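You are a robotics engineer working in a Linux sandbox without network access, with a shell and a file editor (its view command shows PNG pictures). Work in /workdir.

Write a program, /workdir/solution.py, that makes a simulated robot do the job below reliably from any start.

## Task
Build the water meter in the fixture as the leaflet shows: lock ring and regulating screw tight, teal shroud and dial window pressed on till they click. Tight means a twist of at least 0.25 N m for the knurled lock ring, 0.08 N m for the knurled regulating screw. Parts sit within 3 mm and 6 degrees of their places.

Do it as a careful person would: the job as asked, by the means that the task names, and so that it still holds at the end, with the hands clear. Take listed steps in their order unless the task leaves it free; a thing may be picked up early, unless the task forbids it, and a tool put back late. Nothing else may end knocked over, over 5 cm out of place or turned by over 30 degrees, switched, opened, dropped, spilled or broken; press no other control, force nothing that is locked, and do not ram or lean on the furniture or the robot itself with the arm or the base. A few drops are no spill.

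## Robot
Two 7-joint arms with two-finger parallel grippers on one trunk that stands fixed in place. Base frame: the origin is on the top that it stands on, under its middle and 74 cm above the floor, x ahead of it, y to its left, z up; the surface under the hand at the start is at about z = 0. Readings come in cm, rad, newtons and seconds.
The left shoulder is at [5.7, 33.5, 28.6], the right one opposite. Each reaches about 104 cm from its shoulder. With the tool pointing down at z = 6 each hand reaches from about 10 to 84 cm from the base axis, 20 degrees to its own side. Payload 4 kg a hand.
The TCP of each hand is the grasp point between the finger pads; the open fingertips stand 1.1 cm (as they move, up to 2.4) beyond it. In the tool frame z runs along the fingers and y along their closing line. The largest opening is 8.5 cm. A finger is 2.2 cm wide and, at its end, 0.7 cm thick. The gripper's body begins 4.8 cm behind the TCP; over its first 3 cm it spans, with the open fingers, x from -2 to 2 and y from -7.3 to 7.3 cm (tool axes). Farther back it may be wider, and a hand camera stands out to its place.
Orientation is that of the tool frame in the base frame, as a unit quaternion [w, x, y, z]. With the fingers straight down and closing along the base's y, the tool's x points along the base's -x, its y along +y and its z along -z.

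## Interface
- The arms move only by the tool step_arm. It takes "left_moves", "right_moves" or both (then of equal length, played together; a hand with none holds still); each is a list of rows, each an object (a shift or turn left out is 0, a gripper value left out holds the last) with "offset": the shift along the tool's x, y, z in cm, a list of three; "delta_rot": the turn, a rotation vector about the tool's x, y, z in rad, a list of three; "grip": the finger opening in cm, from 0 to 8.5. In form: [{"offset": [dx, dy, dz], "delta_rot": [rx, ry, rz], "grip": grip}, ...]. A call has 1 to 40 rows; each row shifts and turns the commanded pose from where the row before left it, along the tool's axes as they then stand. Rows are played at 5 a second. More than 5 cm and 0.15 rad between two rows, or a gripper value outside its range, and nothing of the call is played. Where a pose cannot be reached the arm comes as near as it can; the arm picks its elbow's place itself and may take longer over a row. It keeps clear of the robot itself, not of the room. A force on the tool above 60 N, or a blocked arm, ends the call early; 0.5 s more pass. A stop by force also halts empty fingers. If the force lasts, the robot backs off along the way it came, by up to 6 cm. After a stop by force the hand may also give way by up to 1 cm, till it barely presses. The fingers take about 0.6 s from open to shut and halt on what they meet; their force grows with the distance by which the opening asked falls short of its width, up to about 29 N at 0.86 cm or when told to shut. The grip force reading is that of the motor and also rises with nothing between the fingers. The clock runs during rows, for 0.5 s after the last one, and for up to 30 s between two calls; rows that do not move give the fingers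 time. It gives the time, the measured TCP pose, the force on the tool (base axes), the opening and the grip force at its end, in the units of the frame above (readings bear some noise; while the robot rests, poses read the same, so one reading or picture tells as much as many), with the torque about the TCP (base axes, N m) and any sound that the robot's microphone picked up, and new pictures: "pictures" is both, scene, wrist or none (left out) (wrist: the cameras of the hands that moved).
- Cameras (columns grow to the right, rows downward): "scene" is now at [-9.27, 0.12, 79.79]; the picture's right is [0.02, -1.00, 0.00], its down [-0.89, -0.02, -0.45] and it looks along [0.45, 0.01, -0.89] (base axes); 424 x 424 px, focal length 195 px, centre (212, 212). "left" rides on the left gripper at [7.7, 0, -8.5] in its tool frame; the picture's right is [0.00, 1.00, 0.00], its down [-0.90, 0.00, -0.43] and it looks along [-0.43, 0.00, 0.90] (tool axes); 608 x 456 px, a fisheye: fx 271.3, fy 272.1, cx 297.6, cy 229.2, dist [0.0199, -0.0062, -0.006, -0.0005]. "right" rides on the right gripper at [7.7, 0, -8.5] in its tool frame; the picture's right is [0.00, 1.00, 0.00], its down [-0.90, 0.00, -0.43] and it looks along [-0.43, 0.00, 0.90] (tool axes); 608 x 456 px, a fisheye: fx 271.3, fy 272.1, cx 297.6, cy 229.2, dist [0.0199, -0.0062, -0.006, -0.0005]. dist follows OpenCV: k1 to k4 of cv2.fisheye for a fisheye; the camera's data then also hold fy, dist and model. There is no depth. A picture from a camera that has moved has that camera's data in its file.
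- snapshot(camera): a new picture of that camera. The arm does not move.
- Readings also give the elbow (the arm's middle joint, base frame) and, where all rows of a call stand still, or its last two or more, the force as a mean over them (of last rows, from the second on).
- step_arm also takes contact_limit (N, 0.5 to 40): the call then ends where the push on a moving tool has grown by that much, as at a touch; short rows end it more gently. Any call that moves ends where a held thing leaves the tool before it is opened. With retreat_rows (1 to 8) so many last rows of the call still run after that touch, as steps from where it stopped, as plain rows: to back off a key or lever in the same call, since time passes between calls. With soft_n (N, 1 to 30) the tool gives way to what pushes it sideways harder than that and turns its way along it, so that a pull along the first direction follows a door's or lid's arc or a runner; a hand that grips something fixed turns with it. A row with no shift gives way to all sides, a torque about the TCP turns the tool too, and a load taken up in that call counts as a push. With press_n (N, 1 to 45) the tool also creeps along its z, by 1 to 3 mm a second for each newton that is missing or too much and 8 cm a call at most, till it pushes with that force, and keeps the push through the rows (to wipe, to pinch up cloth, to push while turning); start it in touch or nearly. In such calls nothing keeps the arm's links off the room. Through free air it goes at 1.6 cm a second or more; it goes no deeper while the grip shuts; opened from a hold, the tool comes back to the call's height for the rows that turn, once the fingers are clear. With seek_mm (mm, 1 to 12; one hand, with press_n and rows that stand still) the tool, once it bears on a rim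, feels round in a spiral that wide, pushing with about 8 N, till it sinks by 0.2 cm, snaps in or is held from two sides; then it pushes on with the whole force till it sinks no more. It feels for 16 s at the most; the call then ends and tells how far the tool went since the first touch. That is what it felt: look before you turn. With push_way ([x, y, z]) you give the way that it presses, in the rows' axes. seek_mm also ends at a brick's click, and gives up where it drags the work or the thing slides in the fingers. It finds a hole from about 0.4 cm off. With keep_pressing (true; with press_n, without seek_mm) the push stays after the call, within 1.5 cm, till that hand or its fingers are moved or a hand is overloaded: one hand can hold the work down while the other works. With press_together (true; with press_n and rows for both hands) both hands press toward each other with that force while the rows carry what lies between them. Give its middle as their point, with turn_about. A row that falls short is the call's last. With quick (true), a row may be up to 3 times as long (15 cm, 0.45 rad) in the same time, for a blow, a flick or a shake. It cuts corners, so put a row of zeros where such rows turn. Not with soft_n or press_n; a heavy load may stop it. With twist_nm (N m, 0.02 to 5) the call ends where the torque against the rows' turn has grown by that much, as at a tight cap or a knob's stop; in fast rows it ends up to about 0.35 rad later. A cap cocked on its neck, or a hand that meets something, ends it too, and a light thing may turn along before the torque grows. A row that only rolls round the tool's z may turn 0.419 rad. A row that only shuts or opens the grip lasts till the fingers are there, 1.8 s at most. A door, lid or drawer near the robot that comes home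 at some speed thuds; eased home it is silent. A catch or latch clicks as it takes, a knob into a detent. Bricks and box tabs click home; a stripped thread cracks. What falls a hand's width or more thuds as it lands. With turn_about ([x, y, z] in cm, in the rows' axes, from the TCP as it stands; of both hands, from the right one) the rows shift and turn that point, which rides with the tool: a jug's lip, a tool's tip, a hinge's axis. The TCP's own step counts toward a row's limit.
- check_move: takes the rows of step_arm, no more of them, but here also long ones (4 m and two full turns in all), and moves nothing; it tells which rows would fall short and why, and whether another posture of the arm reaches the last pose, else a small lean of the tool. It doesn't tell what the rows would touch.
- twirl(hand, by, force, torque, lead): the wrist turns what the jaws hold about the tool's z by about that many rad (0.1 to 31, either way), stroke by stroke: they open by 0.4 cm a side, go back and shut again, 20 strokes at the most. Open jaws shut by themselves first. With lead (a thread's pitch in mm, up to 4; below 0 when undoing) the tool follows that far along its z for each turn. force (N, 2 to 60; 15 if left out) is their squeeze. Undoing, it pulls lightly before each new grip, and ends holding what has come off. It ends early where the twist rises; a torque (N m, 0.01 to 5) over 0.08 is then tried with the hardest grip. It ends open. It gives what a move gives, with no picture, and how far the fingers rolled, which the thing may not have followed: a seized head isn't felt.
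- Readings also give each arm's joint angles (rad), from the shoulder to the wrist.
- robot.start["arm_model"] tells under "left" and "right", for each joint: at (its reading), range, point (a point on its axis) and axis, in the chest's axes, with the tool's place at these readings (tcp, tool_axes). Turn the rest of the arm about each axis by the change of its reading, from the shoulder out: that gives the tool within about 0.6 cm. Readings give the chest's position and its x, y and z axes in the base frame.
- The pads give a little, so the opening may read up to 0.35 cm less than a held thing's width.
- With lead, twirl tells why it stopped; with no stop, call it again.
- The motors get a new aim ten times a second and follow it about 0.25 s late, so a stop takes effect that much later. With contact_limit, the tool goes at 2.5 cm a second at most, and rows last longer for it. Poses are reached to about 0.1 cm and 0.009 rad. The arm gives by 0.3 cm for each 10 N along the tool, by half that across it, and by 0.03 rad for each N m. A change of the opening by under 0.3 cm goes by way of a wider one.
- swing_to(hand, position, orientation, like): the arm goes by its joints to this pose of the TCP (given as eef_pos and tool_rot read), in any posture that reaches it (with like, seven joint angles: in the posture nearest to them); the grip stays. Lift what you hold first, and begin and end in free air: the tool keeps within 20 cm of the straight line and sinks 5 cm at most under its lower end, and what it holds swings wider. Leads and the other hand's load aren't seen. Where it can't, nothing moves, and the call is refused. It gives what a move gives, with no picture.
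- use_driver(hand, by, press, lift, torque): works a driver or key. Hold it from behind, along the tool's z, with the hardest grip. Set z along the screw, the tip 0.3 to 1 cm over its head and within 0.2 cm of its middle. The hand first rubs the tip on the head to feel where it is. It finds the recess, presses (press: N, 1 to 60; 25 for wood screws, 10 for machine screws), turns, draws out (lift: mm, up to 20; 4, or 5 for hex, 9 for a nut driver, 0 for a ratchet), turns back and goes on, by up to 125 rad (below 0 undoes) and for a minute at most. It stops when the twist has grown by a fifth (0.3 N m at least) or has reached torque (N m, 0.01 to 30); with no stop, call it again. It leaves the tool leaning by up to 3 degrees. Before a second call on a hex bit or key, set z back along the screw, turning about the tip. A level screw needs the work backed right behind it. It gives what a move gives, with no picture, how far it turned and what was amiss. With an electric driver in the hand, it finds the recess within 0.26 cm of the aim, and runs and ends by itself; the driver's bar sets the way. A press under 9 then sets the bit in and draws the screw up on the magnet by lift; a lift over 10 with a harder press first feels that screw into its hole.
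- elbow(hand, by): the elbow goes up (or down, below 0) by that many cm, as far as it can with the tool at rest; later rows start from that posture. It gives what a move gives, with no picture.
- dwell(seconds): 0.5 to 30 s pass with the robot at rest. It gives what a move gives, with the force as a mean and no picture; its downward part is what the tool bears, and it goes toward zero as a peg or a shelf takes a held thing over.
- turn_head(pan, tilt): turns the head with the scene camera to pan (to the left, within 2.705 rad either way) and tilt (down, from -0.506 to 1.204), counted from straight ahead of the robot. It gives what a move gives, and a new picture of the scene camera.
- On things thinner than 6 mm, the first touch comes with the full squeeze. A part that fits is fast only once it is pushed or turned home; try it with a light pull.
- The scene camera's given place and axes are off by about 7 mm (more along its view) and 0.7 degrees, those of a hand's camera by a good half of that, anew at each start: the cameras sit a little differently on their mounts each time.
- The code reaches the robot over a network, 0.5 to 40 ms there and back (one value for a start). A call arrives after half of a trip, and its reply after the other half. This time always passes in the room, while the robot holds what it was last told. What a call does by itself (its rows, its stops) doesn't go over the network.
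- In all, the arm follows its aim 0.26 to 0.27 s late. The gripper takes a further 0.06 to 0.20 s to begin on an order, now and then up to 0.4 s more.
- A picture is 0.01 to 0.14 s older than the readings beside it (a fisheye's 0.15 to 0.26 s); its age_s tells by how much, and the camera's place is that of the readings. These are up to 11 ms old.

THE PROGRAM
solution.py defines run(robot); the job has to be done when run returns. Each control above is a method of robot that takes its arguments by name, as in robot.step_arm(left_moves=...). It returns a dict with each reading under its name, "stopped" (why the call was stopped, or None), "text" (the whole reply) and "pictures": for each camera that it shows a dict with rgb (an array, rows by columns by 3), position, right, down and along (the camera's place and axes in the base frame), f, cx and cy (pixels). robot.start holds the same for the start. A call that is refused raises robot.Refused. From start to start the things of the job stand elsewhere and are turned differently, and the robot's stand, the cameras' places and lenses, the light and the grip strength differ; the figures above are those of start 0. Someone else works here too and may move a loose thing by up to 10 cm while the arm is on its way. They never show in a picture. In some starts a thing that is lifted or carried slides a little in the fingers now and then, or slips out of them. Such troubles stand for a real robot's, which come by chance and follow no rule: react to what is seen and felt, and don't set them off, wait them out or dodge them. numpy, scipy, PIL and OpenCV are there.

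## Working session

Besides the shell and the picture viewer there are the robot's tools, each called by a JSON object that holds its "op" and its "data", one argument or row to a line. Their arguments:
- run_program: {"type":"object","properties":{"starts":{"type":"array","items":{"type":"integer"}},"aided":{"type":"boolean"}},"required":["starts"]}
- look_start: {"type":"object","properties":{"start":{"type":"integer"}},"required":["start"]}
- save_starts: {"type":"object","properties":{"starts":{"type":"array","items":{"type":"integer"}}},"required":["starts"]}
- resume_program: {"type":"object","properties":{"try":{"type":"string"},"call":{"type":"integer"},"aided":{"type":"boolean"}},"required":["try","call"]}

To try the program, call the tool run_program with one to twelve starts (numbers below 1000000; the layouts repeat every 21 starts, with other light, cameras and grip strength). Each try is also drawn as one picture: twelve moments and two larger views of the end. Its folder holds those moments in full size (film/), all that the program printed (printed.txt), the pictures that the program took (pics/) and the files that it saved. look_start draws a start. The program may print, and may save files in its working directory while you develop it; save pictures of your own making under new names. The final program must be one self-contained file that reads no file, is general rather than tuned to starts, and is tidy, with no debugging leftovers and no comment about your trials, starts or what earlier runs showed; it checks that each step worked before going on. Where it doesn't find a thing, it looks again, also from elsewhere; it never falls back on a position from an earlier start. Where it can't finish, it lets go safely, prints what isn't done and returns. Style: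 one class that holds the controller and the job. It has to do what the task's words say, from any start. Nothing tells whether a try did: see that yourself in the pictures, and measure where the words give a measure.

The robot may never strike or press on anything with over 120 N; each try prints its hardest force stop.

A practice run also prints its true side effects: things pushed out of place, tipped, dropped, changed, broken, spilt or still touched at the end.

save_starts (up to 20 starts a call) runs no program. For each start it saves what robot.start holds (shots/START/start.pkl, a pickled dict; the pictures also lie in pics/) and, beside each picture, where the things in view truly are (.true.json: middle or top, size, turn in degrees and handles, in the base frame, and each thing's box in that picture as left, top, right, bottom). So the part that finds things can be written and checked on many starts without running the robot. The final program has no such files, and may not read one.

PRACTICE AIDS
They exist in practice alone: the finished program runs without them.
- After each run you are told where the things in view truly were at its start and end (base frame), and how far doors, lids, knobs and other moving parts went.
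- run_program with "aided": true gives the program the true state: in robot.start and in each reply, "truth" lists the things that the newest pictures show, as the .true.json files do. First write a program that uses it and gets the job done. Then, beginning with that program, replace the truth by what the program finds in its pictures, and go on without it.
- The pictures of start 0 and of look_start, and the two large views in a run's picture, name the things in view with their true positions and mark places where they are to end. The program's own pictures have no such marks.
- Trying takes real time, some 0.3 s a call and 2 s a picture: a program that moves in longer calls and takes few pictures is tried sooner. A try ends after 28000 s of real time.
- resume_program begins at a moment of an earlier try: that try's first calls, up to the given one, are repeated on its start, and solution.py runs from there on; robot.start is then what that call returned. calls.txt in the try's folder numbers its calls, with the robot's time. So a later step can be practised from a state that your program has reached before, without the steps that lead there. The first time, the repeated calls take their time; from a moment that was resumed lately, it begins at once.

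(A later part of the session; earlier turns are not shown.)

```bash
cd /workdir; sed -n 520,900p dev/core.py
```

```text
    def find_fixture(self, ground, yaws):
        """A white plate with four dark posts and the mat all round."""
        white = (1 - ground.mat) * np.clip(3 * ground.rgb.min(2) / MAT[1] - 2.5, 0, 1)

        def pattern(u, v):
            outside = np.maximum(abs(u) - PLATE[0], abs(v) - PLATE[1])
            post = (abs(abs(u) - 3.7) < 0.9) & (abs(abs(v) - 1.8) < 0.6)
            border = np.clip(outside - 0.2, 0, 0.5) * (outside < 1.8)
            return [(white, np.clip(-outside, 0, 0.5) * (outside > -1.5)), (1 - white * (ground.rgb.min(2) > 150), post)] + [
                (ground.mat, border * (side * v > PLATE[1])) for side in (-1, 1)] + [(ground.mat, border * (abs(v) < PLATE[1]))]
        return self.search(ground, pattern, 13, yaws)

    def find_leaflet(self, ground, yaws):
        """Its lower edge: paper behind it, the mat before it and beyond both of its ends."""
        mat, half = ground.mat, LEAFLET[0] / 2
        paper = (1 - mat) * np.clip(4 * ground.rgb[..., 0] / MAT[0] - 3, 0, 1)

        def pattern(u, v):
            return [(mat, np.clip(-v, 0, 0.5) * (v > -2) * (abs(u) < half)),
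                    (paper, np.clip(v, 0, 0.5) * (v < 1.5) * (abs(u) < half)),
                    (1 - mat, (abs(v - 4) < 2) & (abs(u) < half - 3))] + [
                    (mat, (abs(u - side * (half + 2)) < 1.5) & (abs(v - 0.7) < 0.7)) for side in (-1, 1)]
        return self.search(ground, pattern, half + 4, yaws)

    def part_map(self, views, name, centre, half, pitch):
        """Places on the bench, and how well each suits a part."""
        ground = self.ground(views, centre, half, pitch, PARTS[name].face + RESTS.get(name, 0))
        places, score = ground.points * (1, 1, 0), self.round_score(ground, name)
        u, v, _ = np.moveaxis((places - self.leaflet[0]) @ self.leaflet[1], -1, 0)
        score[(abs(u) < LEAFLET[0] / 2 + 2) & (v > 0)] = 0
        u, v, _ = np.moveaxis((places - self.fixture[0]) @ self.fixture[1], -1, 0)
        score[(abs(u) < PLATE[0]) & (abs(v) < PLATE[1]) | (abs(v) > WORK_AREA[1])] = 0
        return places[score > 0.1], score[score > 0.1]

    def best_place(self, name, places, score):
        """The best score and place that no other part claims, and the best score elsewhere."""
        for other, (place, _) in self.loose.items():
            score = score * (other == name or apart(places, place) > PARTS[other].radius + 0.5)
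        if not score.any():
            return 0, None, 0
        place = places[score.argmax()]
        return score.max(), place, (score * (apart(places, place) > 2.5)).max()

    def take_stock(self, views):
        """Finds the parts that aren't built in yet, the surest first, and the two stands."""
        maps = {name: self.part_map(views, name, self.fixture[0], WORK_AREA[0], 0.15) for name in PARTS if name not in self.built}
        self.loose = {}
        while maps:
            found = {name: self.best_place(name, *each) for name, each in maps.items()}
            name = max(found, key=lambda each: found[each][0] / (found[each][2] + 0.1))
            self.log("stock", name, *found[name])
            if found[name][0] > 0.2:
                self.loose[name] = self.locate(views, name, found[name][1])[0]
            del maps[name]
        if "screw" in self.loose:
            self.stands["holder"] = self.loose["screw"][0] * (1, 1, 0), self.fixture[1]
        if "seal" in self.loose:
            self.find_rail(views, self.loose["seal"][0])

    def find_rail(self, views, near):
        """A grey bar with the mat on both sides and at both ends."""
        ground = self.ground(views, near, 14, 0.1, RAIL[2])

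        def pattern(u, v):
            outside = np.maximum(abs(u) - RAIL[0], abs(v) - RAIL[1])
            border = (outside > 0) * np.clip(0.8 - outside, 0, 1)
            return [(1 - ground.mat, outside < 0), (1 - ground.mat, (outside < 0) * np.clip(0.5 + outside, 0, 1)),
                    (ground.mat, border * (abs(v) < RAIL[1])), (ground.mat, border * (abs(u) < RAIL[0]))]
        score, pose = self.search(ground, pattern, 5.5, [yaw_of(self.fixture[1])])
        self.log("rail", score, pose[0])
        if score > 0.22:
            self.stands["rail"] = pose

    @staticmethod
    def best_turn(ground, place, layer, mask):
        """The axes about a place that bring the most of a map's layer under a mask."""
        x, y, _ = np.moveaxis(ground.points - place, -1, 0)
        yaws = np.radians(np.arange(0, 360, 2))
        sums = [(layer * ground.seen * mask(x * np.cos(yaw) + y * np.sin(yaw), y * np.cos(yaw) - x * np.sin(yaw))).sum()
                for yaw in yaws]
        return spin(yaws[np.argmax(sums)] * UP)

    def body_axes(self, views, place):
        """The pipe gives the body's direction but for half a turn; the boss on one end settles it."""
        ground = self.ground(views, place, 9, 0.125, place[2] + 2.0)
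        axes = self.best_turn(ground, place, self.coloured(ground, "brass"),
                              lambda u, v: (abs(abs(u) - 6) < 2.3) * np.clip(1.8 - abs(v), 0, 1))
        ends = [self.fit_boss(views, place + side * axes @ BOSS_PLACE) for side in (1, -1)]
        self.log("boss ends", [round(end[1], 2) for end in ends])
        way = place - max(ends, key=lambda end: end[1])[0]
        return spin(np.arctan2(way[1], way[0]) * UP)

    def dial_axes(self, views, place):
        """The counter's window lies across the upper half of the dial."""
        ground = self.ground(views, place, 2.2, 0.04, place[2] + PARTS["register"].height)
        light = ground.rgb[..., 1]
        marks = cv2.morphologyEx(light, cv2.MORPH_BLACKHAT, np.ones((19, 19)))
        return self.best_turn(ground, place, marks, lambda u, v: (abs(u) < 1.7) * (abs(v - 0.75) < 0.35))

    def footing(self, name, place):
        """Where a part's underside is if it stands about here on the bench."""
        in_holder = name == "screw" and apart(self.stands.get("holder", [place])[0], place) < 1.5
        return np.r_[place[:2], RESTS[name] if in_holder else 0]

    def locate(self, views, name, place):
        """The exact pose of a part that lies about here on the bench, and how well the pictures bear it out."""
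        if name == "seal":
            return self.fit_seal(views, (place * (1, 1, 0) + RESTS[name] * UP, np.eye(3)), (1, 1, 0.5, 0.3, 0.3))
        guesses = [guess for step in (0.3, 0.6) for guess in scattered(self.footing(name, place), LEVEL, step)]
        (place, axes), share = self.fit_round(views, name, guesses, SLIDING)
        return (place, self.body_axes(views, place) if name == "body" else axes), share

    # ------------------------------------------------------------------ fitting shapes to pictures

    @staticmethod
    def fixture_edges(eye):
        """Points and tangents on the outlines of the fixture's plate and posts."""
        outlines = [(np.array(PLATE) * [(1, 1, 1), (-1, 1, 1), (-1, -1, 1), (1, -1, 1)], 0.5)]
        for signs in ((1, 1, 1), (-1, 1, 1), (-1, -1, 1), (1, -1, 1)):
            post = np.array(POST) * signs
            outlines.append((post[ConvexHull(flattened(post, eye, 0)).vertices], 0.22))
        points, tangents = [], []
        for polygon, pitch in outlines:
            for start, end in zip(polygon, np.roll(polygon, -1, 0)):
                length = np.linalg.norm(end - start)
                for along in np.arange(0.3, length - 0.25, pitch):
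                    points.append(start + (end - start) * along / length)
                    tangents.append((end - start) / length)
        return np.array(points), np.array(tangents)

    def match_edges(self, view, edges, pose, reach):
        """For the model's edge points in sight, finds the picture's edge within reach pixels.

        Returns the points (in the model's frame), the pixels found and the edges' normals."""
        place, axes = pose
        points, tangents = edges((self.eye(view)[0] - place) @ axes)
        seen = self.in_sight(view, points @ axes.T + place)
        points, tangents = points[seen], tangents[seen]
        if len(points) == 0:
            return Record(points=points, pixels=np.zeros((0, 2)), normals=np.zeros((0, 2)), contrast=0, tried=0)
        pixels = self.project(view, points @ axes.T + place)
        along = self.project(view, (points + 0.01 * tangents) @ axes.T + place) - pixels
        along /= np.linalg.norm(along, axis=1, keepdims=True)
        normals = along[:, ::-1] * (-1, 1)
        steps = np.arange(-reach - 2, reach + 2.01, 0.25)
        lines = pixels[:, None] + steps[:, None] * normals[:, None]
        profile = sum(self.sample(view.rgb, lines + k * along[:, None]) for k in (-1, 0, 1)) / 3
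        slope = 4 * np.linalg.norm(gaussian_filter1d(profile, 2.2, axis=1, order=1), axis=2)
        peak = (slope >= np.roll(slope, 1, 1)) & (slope > np.roll(slope, -1, 1)) & (np.abs(steps) <= reach)
        peak &= slope > 2.5 + 0.03 * profile.mean(2)
        best = (peak * slope * np.exp(-0.5 * (steps / (0.6 * reach)) ** 2)).argmax(1)
        index = np.flatnonzero(peak.any(1))
        best = best[index]
        # Blur mixes light linearly, so that is the scale on which an edge's middle is true.
        light = (profile[index] / 255) ** 2.2
        slope = np.linalg.norm(gaussian_filter1d(light, 2.2, axis=1, order=1), axis=2)
        best = (slope * (np.abs(steps - steps[best, None]) < 0.8)).argmax(1)
        each = np.arange(len(index))
        before, top, after = (slope[each, best + k] for k in (-1, 0, 1))
        offset = steps[best] + 0.125 * np.clip((before - after) / np.minimum(before - 2 * top + after, -1e-9), -1, 1)
        contrast = (light[each, best + 5] - light[each, best - 5]).mean(1)
        return Record(points=points[index], pixels=pixels[index] + offset[:, None] * normals[index],
                      normals=normals[index], contrast=contrast, tried=len(points))

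    def misfit(self, view, match, pose, mount=None):
        pixels = self.project(view, match.points @ pose[1].T + pose[0], mount)
        return ((pixels - match.pixels) * match.normals).sum(1)

    def fit(self, views, edges, pose, freedom, reaches=(4, 2.5, 1.5)):
        """Shifts and turns a model till its edges lie on those of the pictures.

        freedom is how far each of the three shifts and turns is expected to be off (0: fixed).
        Returns the pose and the share of the model's edge points that the pictures bear out."""
        freedom = np.array(freedom, float)
        free = np.flatnonzero(freedom)

        def moved(change):
            full = np.zeros(6)
            full[free] = change
            return pose[0] + full[:3], spin(full[3:]) @ pose[1]

        def misfits(change):
            return np.concatenate([self.misfit(v, m, moved(change)) for v, m in zip(views, matches)])

        change = np.zeros(len(free))
        for reach in reaches:
            matches = [self.match_edges(view, edges, moved(change), reach) for view in views]
            for _ in range(4):
                errors = misfits(change)
                slopes = np.array([misfits(change + 1e-4 * unit) - errors for unit in np.eye(len(free))]) / 1e-4
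                weighted = slopes / (1 + (errors / (0.3 * reach)) ** 2)
                change = change - np.linalg.solve(weighted @ slopes.T + np.diag(freedom[free] ** -2.0),
                                                  weighted @ errors + change * freedom[free] ** -2.0)
        tried = max(sum(match.tried for match in matches), 20)
        return moved(change), float((np.abs(misfits(change)) < 0.8).sum() / tried)

    def fit_round(self, views, name, poses, freedom):
        """The best fit of an upright part from several first guesses, since one rim is easily taken for the next."""
        if name == "seal":
            return self.fit_seal(views, poses[0], freedom[:5])
        if name == "impeller":
            poses = [(place, axes @ spin(turn * np.pi / 12 * UP)) for place, axes in poses for turn in range(4)]
            freedom = (*freedom[:5], 0.2)
        plainest = {"body": "cup", "screw": "head"}.get(name, name)
        return max((self.fit(views, lambda eye: outline(plainest, eye), pose, freedom) for pose in poses), key=lambda each: each[1])

    def fit_boss(self, views, place):
        pose, share = self.fit(views, lambda eye: outline("boss", eye), (place, LEVEL), SLIDING, (5, 3, 2, 1.5))
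        return pose[0], share

    def fit_seal(self, views, pose, freedom):
        """The seal is too thin for edges: this lays a circle through the lines of sight to its red."""
        middle, eyes, ways = pose[0] + PARTS["seal"].face * pose[1][:, 2], [], []
        for view in views:
            ground, eye = self.ground([view], middle, 3.6, 0.06, middle[2]), self.eye(view)[0]
            red = ground.points[cv2.erode(self.coloured(ground, "red") * ground.seen, np.eye(3, dtype=np.uint8)) > 0.4]
            eyes, ways = eyes + [np.tile(eye, (len(red), 1))], ways + [red - eye]
        eyes, ways, freedom = np.vstack(eyes), np.vstack(ways), np.array(freedom, float)

        def hits(change):
            """Where the lines of sight meet the seal's plane, in its own frame."""
            place, axes = middle + change[:3], spin([*change[3:], 0]) @ pose[1]
            lengths = ((place - eyes) @ axes[:, 2]) / (ways @ axes[:, 2])
            return (eyes + ways * lengths[:, None] - place) @ axes

        def misfits(x):
            return np.r_[np.linalg.norm(hits(x * freedom), axis=1) - SEAL_RADIUS, 0.3 * x]

        x = np.zeros(5)
        for spread in (0.4, 0.15, 0.08):
            x = least_squares(misfits, x, loss="cauchy", f_scale=spread, max_nfev=25).x
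        near = hits(x * freedom)[np.abs(misfits(x)[:-5]) < 0.15]
        counts = np.histogram(np.arctan2(near[:, 1], near[:, 0]), 36, (-np.pi, np.pi))[0]
        axes = spin([*(x * freedom)[3:], 0]) @ pose[1]
        return (middle + (x * freedom)[:3] - PARTS["seal"].face * axes[:, 2], axes), float(np.mean(counts > 2))

    def calibrate(self, hand, views, fixture):
        """Finds how the hand's camera sits on its mount, and where this arm has the fixture."""
        def misfits(x):
            pose, glare = (x[6:9], spin(x[9] * UP)), x[10]
            edges = [self.misfit(view, match, pose, x[:6]) - glare * match.contrast
                     for view, match in zip(views, matches)]
            return np.concatenate(edges + [x[:6] * (1, 1, 1, 50, 50, 50), [5 * x[8], 0.2 * glare]])

        x = np.r_[self.mount[hand], fixture[0], rotvec(fixture[1])[2], 0]
        for reach in (15, 10, 6, 4, 2.5, 2):
            matches = [self.match_edges(view, self.fixture_edges, fixture, reach) for view in views]
            x = least_squares(misfits, x, loss="cauchy", f_scale=0.25 * reach, x_scale="jac", max_nfev=15).x
            self.mount[hand], fixture = x[:6], (x[6:9], spin(x[9] * UP))
        self.log("calibrated", hand, x[:3], np.degrees(x[3:6]), x[6:], np.median(np.abs(misfits(x))))
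        return fixture, (np.abs(misfits(x)) < 0.8).sum() / sum(match.tried for match in matches)

    # ------------------------------------------------------------------ finding a part however it lies

    def things(self, *ignore):
        """The poses of all that is known to be on the bench."""
        known = {"fixture": self.fixture, **self.stands, **self.loose}
        known.update({name: (self.seat(name), self.fixture[1]) for name in self.built})
        return {name: pose for name, pose in known.items() if pose is not None and name not in ignore}

    def surroundings(self, *ignore):
        """The same as one shape, with the mat."""
        mat = [] if "mat" in ignore else [block(200, 200, 0, -50)]
        return mat + [piece for name, pose in self.things(*ignore).items() for piece in placed(SHAPES[name], *pose)]

    def clues(self, view, name, centre, half, pitch):
        """A level map of one view: where a part's colour is that no known thing explains, and how the edges run."""
        ground, eye = self.ground([view], centre, half, pitch, centre[2]), self.eye(view)[0]
        shares, corner = {colour: self.coloured(ground, colour) for colour in TINTS}, ground.points[0, 0, :2]

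        def suits(thing):
            colour = PARTS[thing].colour if thing in PARTS else None
            return shares[colour] + 0.35 * shares["plain"] if colour in shares and colour != "plain" else shares["plain"]

        known = shares["mat"]
        for thing, (place, axes) in self.things(name).items():
            covered = splat((flattened(skin(thing) @ axes.T + place, eye, centre[2]) - corner) / pitch, len(known))
            known = np.maximum(known, widened(covered, 0.25 / pitch) * suits(thing))
        u, v = np.moveaxis((flattened(ground.points, eye, 0) - self.leaflet[0][:2]) @ self.leaflet[1][:2, :2], -1, 0)
        seen = ground.seen * ((abs(u) > LEAFLET[0] / 2 + 1) | (v < -0.3))
        layers = np.dstack([2 * suits(name) / (suits(name) + known + 0.1) - 1, *self.grain(ground)]) * seen[..., None]
        return Record(eye=eye, layers=layers.astype(np.float32), corner=corner, pitch=pitch, height=centre[2])

    @staticmethod
    def clues_about(clues, middle, size):
        """The maps of all views on one square about a point, level with it."""
        layers = []
        for clue in clues:
            scale = (clue.eye[2] - clue.height) / (clue.eye[2] - middle[2])
            first = flattened(middle - size // 2 * clue.pitch * (1 - UP), clue.eye, clue.height)
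            row, column = (first - clue.corner) / clue.pitch
            layers.append(cv2.warpAffine(clue.layers, np.array([[scale, 0, column], [0, scale, row]]), (size, size),
                                         flags=cv2.INTER_LINEAR | cv2.WARP_INVERSE_MAP))
        return np.dstack(layers)

    @staticmethod
    def stencil(clues, name, middle, axes, size):
        """What those maps would show of a part with its middle at that point."""
        place, layers = middle - PARTS[name].height / 2 * axes[:, 2], []

        def cells(points):
            return (flattened(points @ axes.T + place, clue.eye, middle[2]) - middle[:2]) / clue.pitch + size // 2

        for clue in clues:
            inside = widened(splat(cells(skin(name, 0.8 * clue.pitch)), size), 0)
            around = widened(inside, 0.45 / clue.pitch) - inside
            points, tangents = outline(name, (clue.eye - place) @ axes)
            ways = (cells(points + 0.01 * tangents) - cells(points)) @ (1, 1j)
            grain = -ways ** 2 / (np.abs(ways) + 1e-9) / np.abs(ways).sum()
            layers += [0.4 * (inside / inside.sum() - around / around.sum()),
                       splat(cells(points), size, grain.real), splat(cells(points), size, grain.imag)]
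        return np.dstack(layers) / len(clues)

    def rummage(self, clues, name, centre, half, step):
        """Tries a part in all attitudes wherever it could rest near a point; gives (score, middle, axes), the best first."""
        part, pitch = PARTS[name], clues[0].pitch
        points = skin(name) - part.height / 2 * UP
        reach = np.linalg.norm(points, axis=1).max()
        size = fft.next_fast_len(int(2 * (half + reach + 0.6) / pitch), True)
        steps = (np.arange(size) - size // 2) * pitch
        places = np.stack(np.broadcast_arrays(centre[0] + steps[:, None], centre[1] + steps, 0), -1)
        low, support = np.where(np.hypot(steps[:, None], steps) < half, 0.0, np.inf), np.zeros((size, size))
        for thing, (place, axes) in self.things(name).items():
            surface = skin(thing, 0.4) @ axes.T + place
            top = surface[:, 2].max()
            support = np.maximum(support, top * widened(splat((surface - places[0, 0])[:, :2] / pitch, size), reach / pitch))
            if thing in PARTS:
                low = np.maximum(low, (apart(places, place) < PARTS[thing].radius - 0.5) * (
                    min(top, part.seat + part.height / 2 - 0.4) if thing in self.built else top))
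        heights = np.arange(0.15, support[low < np.inf].max() + reach + 0.3, step)
        maps = np.array([self.clues_about(clues, np.r_[centre[:2], height], size) for height in heights])
        maps, found = fft.rfft2(maps.transpose(0, 3, 1, 2)), []
        for axes in attitudes(name, step):
            stencil = fft.ifftshift(self.stencil(clues, name, centre, axes, size).transpose(2, 0, 1), (1, 2))
            score = fft.irfft2(np.einsum("hcij,cij->hij", maps, fft.rfft2(stencil).conj()), (size, size))
            rest, levels = -(points @ axes[2]).min(), heights[:, None, None]
            score *= (levels > np.maximum(low, rest) - 0.35) & (levels < support + rest + 0.35)
            level, row, column = np.unravel_index(score.argmax(), score.shape)
            found.append((float(score.max()), places[row, column] + heights[level] * UP, axes))
        return sorted(found, key=lambda each: -each[0])

    def hunches(self, views, name, centre):
        """The places in wide views that look the most like a part: first like one that stands upright."""
        score, place, _ = self.best_place(name, *self.part_map(views, name, centre, 22, 0.125))
        places = [place + PARTS[name].height / 2 * UP] if score > 0.3 else []
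        self.log("upright hunch", name, score, place)
        yield from places
        pitch, centre = {"body": 0.25, "impeller": 0.12, "screw": 0.12}.get(name, 0.15), np.r_[centre[:2], 1.5]
        clues = [self.clues(view, name, centre, 32, pitch) for view in views]
        tiles = [centre + (x, y, 0) for x in (-12, 0, 12) for y in (-12, 0, 12)]
        found = [each for tile in tiles for each in self.rummage(clues, name, tile, 8.5, 0.5)]
        for score, middle, _ in sorted(found, key=lambda each: -each[0]):
            if score > 0.25 and len(places) < 4 and all(apart(middle, place) > 2.5 for place in places):
                self.log("hunch", name, score, middle)
                places.append(middle)
                yield middle

    def colour_share(self, views, name, pose):
        """How much of what would show of a part at this pose has the part's colour."""
        points, others, shares = skin(name) @ pose[1].T + pose[0], self.surroundings(name, "mat"), [[0]]
        for view in views:
            ways = self.eye(view)[0] - points
            sights = points[:, None] + np.arange(0.1, 2.8, 0.25)[:, None] ** 2 * (ways / np.linalg.norm(ways[0]))[:, None]
            seen = self.in_sight(view, points) & (distance(others, sights).min(1) > 0)
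            rgb = self.sample(view.rgb, self.project(view, points)[None]) * MAT / view.mat
            shares.append(self.coloured(Record(rgb=rgb), PARTS[name].colour)[0, seen])
        return float(np.concatenate(shares).mean())

    def recognise(self, views, name, near):
        """How a part lies in close views of a place: its pose, and how well that is borne out."""
        part, half = PARTS[name], PARTS[name].height / 2
        pitch = {"body": 0.2, "impeller": 0.06, "screw": 0.06}.get(name, 0.1)
        clues = [self.clues(view, name, near, 130 * pitch, pitch) for view in views]
        found = self.rummage(clues, name, near, 2.5, 0.3)
        _, middle, axes = found[0]
        guesses = [(each, turned) for _, each, turned in found[:8]]
        sides = [LEVEL] if name in EITHER_WAY_UP else [LEVEL, np.diag([1.0, -1.0, -1.0])]
        guesses += [(middle + shift * axes[:, 2], axes @ side) for side in sides for shift in (-0.6, -0.3, 0, 0.3, 0.6)]
        if name == "body":
            guesses += [(each, turned @ spin(np.pi * UP)) for each, turned in guesses]
```

```bash
cd /workdir; sed -n 900,1300p dev/core.py
```

```text
            guesses += [(each, turned @ spin(np.pi * UP)) for each, turned in guesses]
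        guesses = [((each - half * turned[:, 2], turned), TUMBLED, 1 + 0.2 * turned[2, 2]) for each, turned in guesses]
        yaws = {"body": [yaw_of(axes), yaw_of(axes) + np.pi], "impeller": np.arange(4) * np.pi / 12}.get(name, [0])
        for place, freedom, likelihood in ((self.footing(name, middle), SLIDING, 1.35), (self.seat(name), SEATED, 1.7)):
            if apart(place, near) < 3:
                guesses += [((each, spin(yaw * UP)), (*freedom[:5], 0.2), likelihood)
                            for yaw in yaws for each, _ in scattered(place, LEVEL, 0.12)[::2]]
        nearby = [piece for piece in self.surroundings(name) if distance([piece], near) < 12]
        fits = []
        for (place, axes), freedom, likelihood in guesses:
            around = placed([each for each in nearby[1:] if distance([each], place) < 6], -place @ axes, axes.T)
            (place, axes), share = self.fit(views, lambda eye: outline(name, eye, around), (place, axes), freedom)
            count = np.mean([len(outline(name, (clue.eye - place) @ axes, around)[0]) for clue in clues])
            middle = place + half * axes[:, 2]
            look = (self.clues_about(clues, middle, 128) * self.stencil(clues, name, middle, axes, 128)).sum()
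            gap = distance(nearby, skin(name) @ axes.T + place).min()
            rests = 1 if freedom[:5] == SEATED[:5] else 0.2 + 0.8 * np.exp(-(max(abs(gap) - 0.15, 0) / 0.2) ** 2)
            fits.append(Record(pose=(place, axes), share=share, count=count, look=look, gap=gap, likelihood=likelihood, freedom=freedom,
                               merit=(share - 0.3) * count * max(look, 0.01) * rests * likelihood))
        self.fits = fits
        return max(fits, key=lambda each: each.merit)

    def convincing(self, views, name, fit):
        """Whether a fit shows the part itself. Three parts have look-alikes in the meter; the open boss isn't plain like the screw's head."""
        (place, axes), colour = fit.pose, self.colour_share(views, name, fit.pose)
        self.log("fit", name, place, "off seat", place - self.seat(name), "tilt", np.degrees(tilt_of(axes)), "share", fit.share, "look", fit.look, "colour", colour, "gap", fit.gap, "merit", fit.merit)
        if fit.share < 0.38 or colour < 0.3 and fit.look < 0.85:
            return False
        if name == "screw" and fit.look < 0.8:
            face = (np.vstack([radius * circle(12) for radius in (0.2, 0.4, 0.6)]) + 1.65 * UP) @ axes.T + place
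            return all(np.log(self.sample(view.rgb, self.project(view, face[None]))[..., 1] + 8).std() < 0.16 for view in views)
        return apart(place, self.meter) > 3 or fit.merit > {"impeller": 25, "lock": 50}.get(name, 0)

    # ------------------------------------------------------------------ planning

    def shoulder(self, hand):
        return np.array(self.robot.start["chest position"]) + self.robot.start["arm_model"][hand]["point"][1]

    def bearing(self, hand, pose):
        """The direction from the shoulder to the wrist."""
        wrist = pose[0] - HAND_LENGTH * pose[1][:, 2] - self.shoulder(hand)
        return np.arctan2(wrist[1], wrist[0])

    def posture(self, hand, pose):
        """Rough joint angles for a pose, with the elbow straight up; None where it is out of reach."""
        place, axes = pose
        wrist = place - HAND_LENGTH * axes[:, 2] - self.shoulder(hand)
        span, bearing = np.linalg.norm(wrist), np.arctan2(wrist[1], wrist[0])
        if not 25.5 < span < UPPER_ARM + FOREARM - 1.2:
            return None
        lift = np.arcsin(wrist[2] / span) + np.arccos((UPPER_ARM ** 2 + span ** 2 - FOREARM ** 2) / (2 * UPPER_ARM * span))
        bend = np.arccos((span ** 2 - UPPER_ARM ** 2 - FOREARM ** 2) / (2 * UPPER_ARM * FOREARM))
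        outward = axes[:2, 2] @ wrist[:2] / np.linalg.norm(wrist[:2])
        return np.array([INWARD[hand] * bearing, np.pi / 2 - lift, 0, bend, 0,
                         np.pi / 2 + lift - bend - np.arcsin(outward),
                         wrap(np.pi + INWARD[hand] * (yaw_of(axes) - bearing))])

    def strain(self, hand, pose):
        """How awkward a pose is for the arm: 0 for easy ones, infinite for those to keep out of.

        With the upper arm upright the arm flips over into a posture that soon ends at a joint's limit.
        Rolling the wrist swings the elbow out, and it has to stay off the wall behind the bench."""
        joints = self.posture(hand, pose)
        if joints is None or joints[1] < 0.1 or abs(joints[5]) > 1.9 or abs(joints[6]) > 2.9:
            return np.inf
        swung = INWARD[hand] * (joints[0] - 0.1 - 0.2 * joints[6])
        elbow = self.shoulder(hand) + spin(swung * UP)[:, 0] * UPPER_ARM * np.sin(joints[1])
        if self.fixture is not None and (elbow - self.fixture[0]) @ self.fixture[1][:, 1] > ELBOW_ROOM:
            return np.inf
        return 8 * max(0.3 - joints[1], 0) + 2 * max(abs(joints[6]) - 2.0, 0) + 2 * max(0.6 - joints[3], 0)

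    def obstacles(self, *ignore):
        """The things on the bench, with the robot's trunk, the leaflet and the wall behind it."""
        shape = self.surroundings(*ignore) + [ring(0, 6.5, 0, 80, np.array([-2, 0, 0]))]
        shape += [ring(0, 6.5, -30, 4.5, self.shoulder(hand)) for hand in HANDS]
        if self.leaflet is not None:
            leaning, (place, axes) = self.leaflet[1] @ spin([-LEAFLET_LEAN, 0, 0]), self.fixture
            shape += [block(LEAFLET[0] / 2 + 1, 10, LEAFLET[1] + 1, -10, self.leaflet[0] + 9 * leaning[:, 1], leaning),
                      block(200, 10, 200, 0, place + (ELBOW_ROOM + 14) * axes[:, 1], axes)]
        return shape

    def summit(self, place, span):
        """The height of the highest thing known within a distance of a place."""
        points = np.vstack([ORIGIN] + [skin(name, 0.4) @ axes.T + at for name, (at, axes) in self.things().items()])
        return points[apart(points, place) < span, 2].max(initial=0)

    def in_reach(self, hand, goals):
        rows, (place, axes) = [], self.aim[hand]
        for goal_place, goal_axes in goals:
            rows.append({"offset": (axes.T @ (goal_place - place)).tolist(),
                         "delta_rot": rotvec(axes.T @ goal_axes).tolist()})
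            place, axes = goal_place, goal_axes
        text = self.robot.check_move(**{hand + "_moves": rows})["text"]
        if "short" in text:
            self.log("check", text)
        return "short" not in text

    def route(self, hand, goal):
        """Waypoints to a pose that pass over all things; a load is carried no higher than that needs.

        The hand turns the way that its last joint allows, and rounds its shoulder and the leaflet."""
        start, joints = self.aim[hand], self.now[hand + "_joint angles"]
        yaw, bearings = wrap(yaw_of(goal[1]) - yaw_of(start[1])), [self.bearing(hand, pose) for pose in (start, goal)]
        roll = wrap(np.pi + INWARD[hand] * (yaw_of(goal[1]) - bearings[1]))
        needed = INWARD[hand] * (roll - joints[6]) + bearings[1] - bearings[0]
        yaw += 2 * np.pi * np.round((needed - yaw) / (2 * np.pi))
        rest = rotvec(spin(-yaw * UP) @ goal[1] @ start[1].T)
        count = int(np.clip(max(apart(goal[0], start[0]) / 3, np.hypot(yaw, np.linalg.norm(rest)) / 0.4), 0, 35)) + 1
        places = np.linspace(start[0], goal[0], count + 1)
        room = np.min([apart(places, self.shoulder(each)) for each in HANDS], axis=0)
        turned = np.r_[0, np.cumsum(np.clip(np.minimum(room[1:], room[:-1]) - 18, 0.5, 8))]
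        turns = [spin(share * yaw * UP) @ spin(share * rest) @ start[1] for share in turned / turned[-1]]
        hold, obstacles = self.hold if hand == self.active else None, self.obstacles()
        load = skin(hold.name, 0.4) @ hold.axes.T + hold.place if hold else 5 * circle(8) * (0.3, 1, 0) + 2.4 * UP
        unseen = len(self.loose) + len(self.built) + bool(hold) < len(PARTS)
        for index, (place, axes) in enumerate(zip(places, turns)):
            away = (place - HAND_LENGTH * axes[:, 2] - self.shoulder(hand)) * (1, 1, 0)
            hanging, between, least = load @ axes.T, 0 < index < count, 0 if hold else place[2]
            for _ in range(13):
                floor = self.summit(place, apart(hanging, ORIGIN).max() + 3.5) + 1.3 + 3.6 * unseen
                place[2] = max(least, max(floor, LIFT if hold else HOVER) - hanging[:, 2].min())
                joints = self.posture(hand, (place, axes))
                if not between or np.linalg.norm(away) > 45 or joints is not None and joints[1] > 0.22:
                    break
                place += away / np.linalg.norm(away)
            while between and place[2] < 36 and clearance(obstacles, (place, axes), 8.5) < 0.7:
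                place[2] += 1
        ends = np.vstack([start[0], places, goal[0]])
        places[:, 2] = (ends[:, 2] - apart(places[:, None], ends)).max(1) if hold else places[:, 2]
        way = [start, *zip(places, turns), goal]
        return [pose for before, pose in zip(way, way[1:])
                if pose is goal or np.abs(pose[0] - before[0]).max() + np.abs(pose[1] - before[1]).max() > 0.01]

    def go(self, hand, *goals, stride=4.0):
        """A move through free air; it has to arrive."""
        for way in (goals, goals[-1:]):
            stopped = self.move(hand, *way, stride=stride)
            miss = np.linalg.norm(self.pose(hand)[0] - goals[-1][0])
            if not stopped and miss < 0.6:
                return
            if stopped or miss > 2:
                break
        raise Trouble(f"the {hand} hand did not get where it should ({stopped or 'out of reach'})")

    def travel(self, hand, goal):
        self.go(hand, *self.route(hand, goal), stride=4.4)

    def trim(self, hand, goal, within=0.05, tries=3):
        """Corrects the last fraction of a millimetre."""
        for _ in range(tries):
            miss = goal[0] - self.pose(hand)[0]
            if np.hypot(miss[0], miss[1]) < within and abs(miss[2]) < 2 * within:
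                break
            place, axes = self.aim[hand]
            self.play(hand, [{"offset": (axes.T @ miss * 0.8).tolist()}])
            self.aim[hand] = place + 0.8 * miss, axes
        self.log("trim", _, self.pose(hand)[0] - goal[0])

    def park_pose(self, hand):
        """High up; out to its own side where there is known to be room for that."""
        inboard, outboard = [(self.shoulder(hand) * (1, 1, 0) + spin(INWARD[hand] * bearing * UP) @ (49, 0, 36),
                              pointing_down(INWARD[hand] * (bearing + 0.2 - np.pi))) for bearing in (0.27, -0.5)]
        return outboard if self.fixture is not None and self.strain(hand, outboard) < np.inf else inboard

    def swing(self, hand, pose):
        """Takes the arm to a high pose by its joints, which also mends an awkward posture."""
        x, y, z, w = Rotation.from_matrix(pose[1]).as_quat()
        self.call("swing_to", hand=hand, position=pose[0].tolist(), orientation=[w, x, y, z],
                  like=self.posture(hand, pose).tolist())
        self.aim[hand] = self.pose(hand)
        self.log("swing", hand, self.aim[hand][0] - pose[0], self.now[hand + "_joint angles"], self.now[hand + "_elbow"])

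    def park(self, hand):
        goal = self.park_pose(hand)
        if self.now[hand + "_joint angles"][1] > 0.05 and np.linalg.norm(self.pose(hand)[0] - goal[0]) > 2:
            self.move(hand, *self.route(hand, goal))
        if self.now[hand + "_joint angles"][1] < 0.15:
            self.swing(hand, goal)
        self.raise_elbow(hand)

    def raise_elbow(self, hand):
        """Over many moves the elbow drifts to one side; this brings it back on top."""
        joints = self.now[hand + "_joint angles"]
        if abs(joints[2] + 0.2 * joints[6]) > 0.65:
            self.call("elbow", hand=hand, by=10)
            self.aim[hand] = self.pose(hand)
            self.log("elbow", hand, joints, self.now[hand + "_joint angles"])

    def take_over(self, hand):
        self.park(HANDS[1 - HANDS.index(hand)])
        self.active = hand

    def effort(self, hand, pose):
        """The strain of a pose, with something added for leaning, reaching across and changing hands."""
        strain = self.strain(hand, pose)
        if strain == np.inf:
            return strain
        outward = (pose[0] - self.shoulder(hand)) * (1, 1, 0)
        sideways = np.cross(outward / np.linalg.norm(outward), pose[1][:, 2])[2]
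        crossing = max(pose[0][1] * INWARD[hand], 0)
        return (strain + 5 * np.arccos(min(-pose[1][2, 2], 1)) + 3 * abs(sideways) + crossing / 25
                + 0.3 * (hand != self.active) + 0.2 * abs(self.posture(hand, pose)[6] - 0.5))

    def viewpoints(self, target, span, slant=0.12, hands=HANDS):
        """The choice of poses from which a camera looks down on a place past its fingers."""
        choices, obstacles = [], self.obstacles()
        for hand in hands:
            for yaw in np.radians(np.arange(0, 360, 20)):
                for lean in np.radians((0, -12, 12, -24, 24, 36)):
                    axes, sight = pointing_down(yaw, lean), pointing_down(yaw, lean + slant)[:, 2]
                    pose = target - span * sight - axes @ CAMERA_IN_TOOL, axes
                    cost = self.effort(hand, pose)
                    if cost < np.inf and clearance(obstacles, pose, 8.5) > 1.5:
                        gap = distance(obstacles, target - np.arange(3, 11)[:, None] * sight).min()
                        choices.append(Record(cost=cost + 3 * max(1.5 - gap, 0), hand=hand, pose=pose))
        return choices

    def upright_grasps(self, name):
        """The tool's poses for taking a part that stands upright, each with what it costs."""
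        part, (place, axes) = PARTS[name], self.loose[name]
        for turn in np.radians(np.arange(0, 360, 15)):
            for lean in np.radians((0, -8, 8, -15, 15, -21, 21, -26, 26, 30)):
                tool = pointing_down(yaw_of(axes) + turn, lean)
                tips = place + (part.tip + 0.6 * abs(np.sin(lean))) * UP
                yield 2 * (lean != 0) + 6 * abs(np.sin(turn)) * (name == "body"), backed((tips, tool), tip_reach(part.width))

    def seal_grasps(self):
        """The tool leans as the seal does, and its fingertips go as far past it as what lies below allows."""
        seal, (place, axes), below = PARTS["seal"], self.loose["seal"], self.surroundings("seal")
        soles = np.array([(x, side * (seal.radius + y), 0) for x in np.linspace(-1.1, 1.1, 7)
                          for y in (0, 0.5, 1.1) for side in (-1, 1)])
        depths = np.arange(-0.4, 0.01 - seal.tip, 0.025)
        for yaw in np.radians(np.arange(0, 360, 10)):
            for shift in (0, -0.4, 0.4, -0.7, 0.7):
                tool = axes @ pointing_down(yaw)
                free = distance(below, place + (soles + (shift, 0, 0) + depths[:, None, None] * UP) @ tool.T).min(1) > 0.02
                depth = depths[max(np.cumprod(free).sum() - 1, 0)]
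                if depth > -0.25:
                    yield abs(shift) - 12 * depth, (place + tool @ (shift, 0, depth - tip_reach(seal.width)), tool)

    def grasps(self, name):
        """The choice of ways to take a part that stands as it should."""
        choices, width = [], PARTS[name].width
        obstacles = self.obstacles(name, "mat", *["rail", "fixture"] * (name == "seal"))
        for extra, pose in self.seal_grasps() if name == "seal" else self.upright_grasps(name):
            poses = [pose, backed(pose, HOVER)]
            if name == "body" and pose[1][2, 2] < -0.999:
                poses.append((self.fixture[0] + 6 * UP, self.fixture[1] @ self.loose[name][1].T @ pose[1]))
            costs = {hand: max(self.effort(hand, each) for each in poses) for hand in HANDS}
            gap = clearance(obstacles, pose, width + 1.2) if min(costs.values()) < np.inf else 0
            choices += [Record(cost=cost + extra + 10 * max(0.6 - gap, 0), hand=hand, pose=pose, width=width)
                        for hand, cost in costs.items() if gap > 0.05 and cost < np.inf]
        return choices

    def pinches(self, name, tool):
        """For one attitude of the tool, where its fingers would close squarely on a part: (cost, TCP, width)."""
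        place, axes = self.loose[name]
        points = (skin(name) @ axes.T + place) @ tool
        heights = {round(height, 1) for _, _, bottom, top in PARTS[name].rings for height in np.linspace(bottom, top, 3)}
        for height in heights:
            for shift, depth in ((x, z) for x in (-0.8, -0.4, 0, 0.4, 0.8) for z in (0.3, 0.5, 0.8, 1.3)):
                tips = (place + height * axes[:, 2]) @ tool + (shift, 0, depth)
                inside = np.minimum(1.1 - np.abs(points[:, 0] - tips[0]), tips[2] - points[:, 2])
                sure, maybe = points[inside > 0.2, 1], points[inside > -0.15, 1]
                if len(sure) and np.ptp(maybe) < np.ptp(sure) + 0.08 < 7.4 and tips[2] - points[:, 2].min() < 6:
                    tips[1], width = (sure.min() + sure.max()) / 2, np.ptp(sure)
                    touching = inside[(inside > 0) & (np.abs(points[:, 1] - tips[1]) > width / 2 - 0.03)]
                    yield 6 * max(0.7 - touching.max(), 0), tool @ (tips - tip_reach(width) * UP), width

    def any_grasps(self, name):
        """The choice of ways to take a part however it lies, the better the more nearly upright it can then be set down."""
        (place, axes), choices = self.loose[name], []
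        obstacles = [piece for piece in self.obstacles(name) if distance([piece], place) < 36]
        for across in (np.roll(circle(4), 1, 1) if name == "body" else circle(24)) @ axes.T:
            down = across * across[2] - UP
            for lean in np.radians((0, -15, 15, -25, 25, -35, 35, -45, 45)) if abs(across[2]) < 0.72 else ():
                tool = spin(lean * across) @ np.c_[np.cross(across, down), across, down]
                tool /= np.linalg.norm(tool, axis=0)
                costs = {hand: max(self.effort(hand, backed((place, tool), by)) for by in (1, 1 + HOVER)) for hand in HANDS}
                pinches = [(cost + stance(name, tool.T @ (place - tcp), tool.T @ axes, width + 1)[0], tcp, width)
                           for cost, tcp, width in self.pinches(name, tool)] if min(costs.values()) < np.inf else []
                for extra, tcp, width in sorted(pinches, key=lambda each: each[0]):
                    gap = clearance(obstacles, backed((tcp, tool), np.array([[0], [1], [2.5]])), width + 1).min()
                    if gap > 0.04:
                        choices += [Record(cost=cost + extra + 10 * max(0.2 - gap, 0), hand=hand, pose=(tcp, tool), width=width)
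                                    for hand, cost in costs.items() if cost < np.inf]
                    if gap > 0.2:
                        break
        return choices

    def reach(self, choices, short=0.0, extra=lambda choice: 0):
        """Goes to the cheapest choice that an arm can get to, or stops short of it; returns that choice."""
        for _ in range(8):
            if not choices:
                break
            best = min(choices, key=lambda choice: choice.cost + extra(choice))
            self.take_over(best.hand)
            way = self.route(best.hand, backed(best.pose, short))
            if self.in_reach(best.hand, way + [best.pose]):
                self.go(best.hand, *way)
                return best
            choices = [each for each in choices
                       if each.hand != best.hand or np.linalg.norm(rotvec(each.pose[1] @ best.pose[1].T)) > 0.7]
        raise Trouble("no arm gets there")

    def carried(self, place, yaw):
        """The tool's pose that has the held part upright at a place."""
        axes = spin(yaw * UP) @ self.hold.axes.T
        return place - axes @ self.hold.place, axes

    def held(self):
        """The pose of the part in the hand."""
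        place, axes = self.pose(self.active)
        return place + axes @ self.hold.place, axes @ self.hold.axes

    # ------------------------------------------------------------------ getting to know the bench

    def find_bench(self):
        """Takes the hands out of the head camera's way and finds the fixture and the leaflet with it."""
        for hand in HANDS:
            place, axes = self.aim[hand]
            self.move(hand, (np.r_[place[:2], max(place[2], 36)], axes))
        for hand in HANDS:
            self.park(hand)
        for pan, tilt in ((0, 1.1), (0.5, 1.0), (-0.5, 1.0)):
            self.call("turn_head", pan=pan, tilt=tilt)
            scene = self.look("scene")
            score, fixture = self.find_fixture(self.ground([scene], (45, 0), 60, 0.5, PLATE[2]), np.radians(np.arange(0, 180, 4)))
            sides = []
            for axes in (fixture[1], fixture[1] @ spin(np.pi * UP)):
                behind = self.ground([scene], fixture[0] + 35 * axes[:, 1], 45, 0.5, 0.2)
                sides.append((*self.find_leaflet(behind, yaw_of(axes) + np.radians(np.arange(-24, 25, 2))), axes))
            leaflet_score, leaflet, axes = max(sides, key=lambda side: side[0])
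            self.log("bench", score, fixture[0], yaw_of(axes), [side[0] for side in sides], leaflet[0], yaw_of(leaflet[1]))
            if score > 0.27 and leaflet_score > 0.27:
                self.fixture, self.leaflet = (fixture[0], axes), leaflet
                return
        raise Trouble("the fixture or the leaflet was not found")

    def measure_fixture(self, hand):
        """Looks at the fixture from five sides, which tells its place and how the hand's camera sits."""
        self.take_over(hand)
        self.grip(hand, 8.5)
        place, views = self.fixture[0], []
        inward = self.bearing(hand, (place, pointing_down(0))) + np.pi
        for roll, lean, height in ((-0.4, 0, 15), (0, -0.35, 8), (0, 0, 8), (1.05, 0.26, 9), (2.1, 0, 8)):
            poses = [(place + height * UP, pointing_down(inward + INWARD[hand] * roll, share * lean))
                     for share in (1, 0.5, 0)]
            self.travel(hand, min(poses, key=lambda pose: self.strain(hand, pose) > 0.5))
            views.append(self.look(hand))
        _, rough = self.find_fixture(self.ground(views, place, 18, 0.25, PLATE[2]),
                                     yaw_of(self.fixture[1]) + np.radians(np.arange(-6, 7)))
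        fixture, share = self.calibrate(hand, views, rough)
        self.log("fixture", hand, rough[0], fixture[0], share)
        if share < 0.5:
            raise Trouble("the fixture does not look as it should")
        self.fixture = fixture[0] * (1, 1, 0), fixture[1]

    def stations(self):
        return [self.fixture[0] + self.fixture[1] @ (u, v, 0) for u, v in ((0, -8), (-26, -8), (-26, 11), (0, 11), (26, 11), (26, -8))]

    def survey(self):
        """Looks the whole bench over from above, and notes where the leaflet, the parts and the bare mat are."""
        stops, views = [stop for stop in (self.viewpoints(target, 34) for target in self.stations()) if stop], []
        for stop in sorted(stops, key=lambda stop: min(stop, key=lambda choice: choice.cost).hand != self.active):
            self.reach(stop)
            views.append(self.look(self.active))
        score, leaflet = self.find_leaflet(self.ground(views, self.leaflet[0], 30, 0.25, 0.2),
                                           yaw_of(self.leaflet[1]) + np.radians(np.arange(-3, 4)))
        self.log("leaflet", score, leaflet[0] - self.leaflet[0])
        if score > 0.3 and np.linalg.norm(leaflet[0] - self.leaflet[0]) < 4:
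            self.leaflet = leaflet
        self.bench = self.ground(views, self.fixture[0], 40, 0.25, 0)
        self.take_stock(views)

    def look_around(self, target, span, count, slant=0.45, hands=HANDS):
        """Pictures of a place, taken by one hand from different sides."""
        choices, views = self.viewpoints(target, span, slant, hands), []

        def sameness(choice):
            eye = choice.pose[0] + choice.pose[1] @ CAMERA_IN_TOOL
            return sum(max(min(0.62 * span, 12) - np.linalg.norm(eye - self.eye(view)[0]), 0) for view in views)

        for _ in range(count):
            hand = self.reach(choices, extra=sameness).hand
            choices = [choice for choice in choices if choice.hand == hand]
            views.append(self.look(hand))
        return views

    def look_at_boss(self):
        """Two pictures from beyond the boss, where the meter doesn't hide it."""
        choices, views = self.viewpoints(self.seat("screw") + 1.7 * UP, 19, 0.38), []
        for wanted in yaw_of(self.fixture[1]) + np.array([-0.7, 0.7]):
            self.reach(choices, extra=lambda choice: 4 * abs(wrap(yaw_of(choice.pose[1]) - wanted)))
            views.append(self.look(self.active))
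        return views

    def find_boss(self):
        """Measures where the screw goes; False if the boss is not on that end of the body."""
        for _ in range(2):
            self.boss = self.meter + self.fixture[1] @ BOSS_PLACE
```

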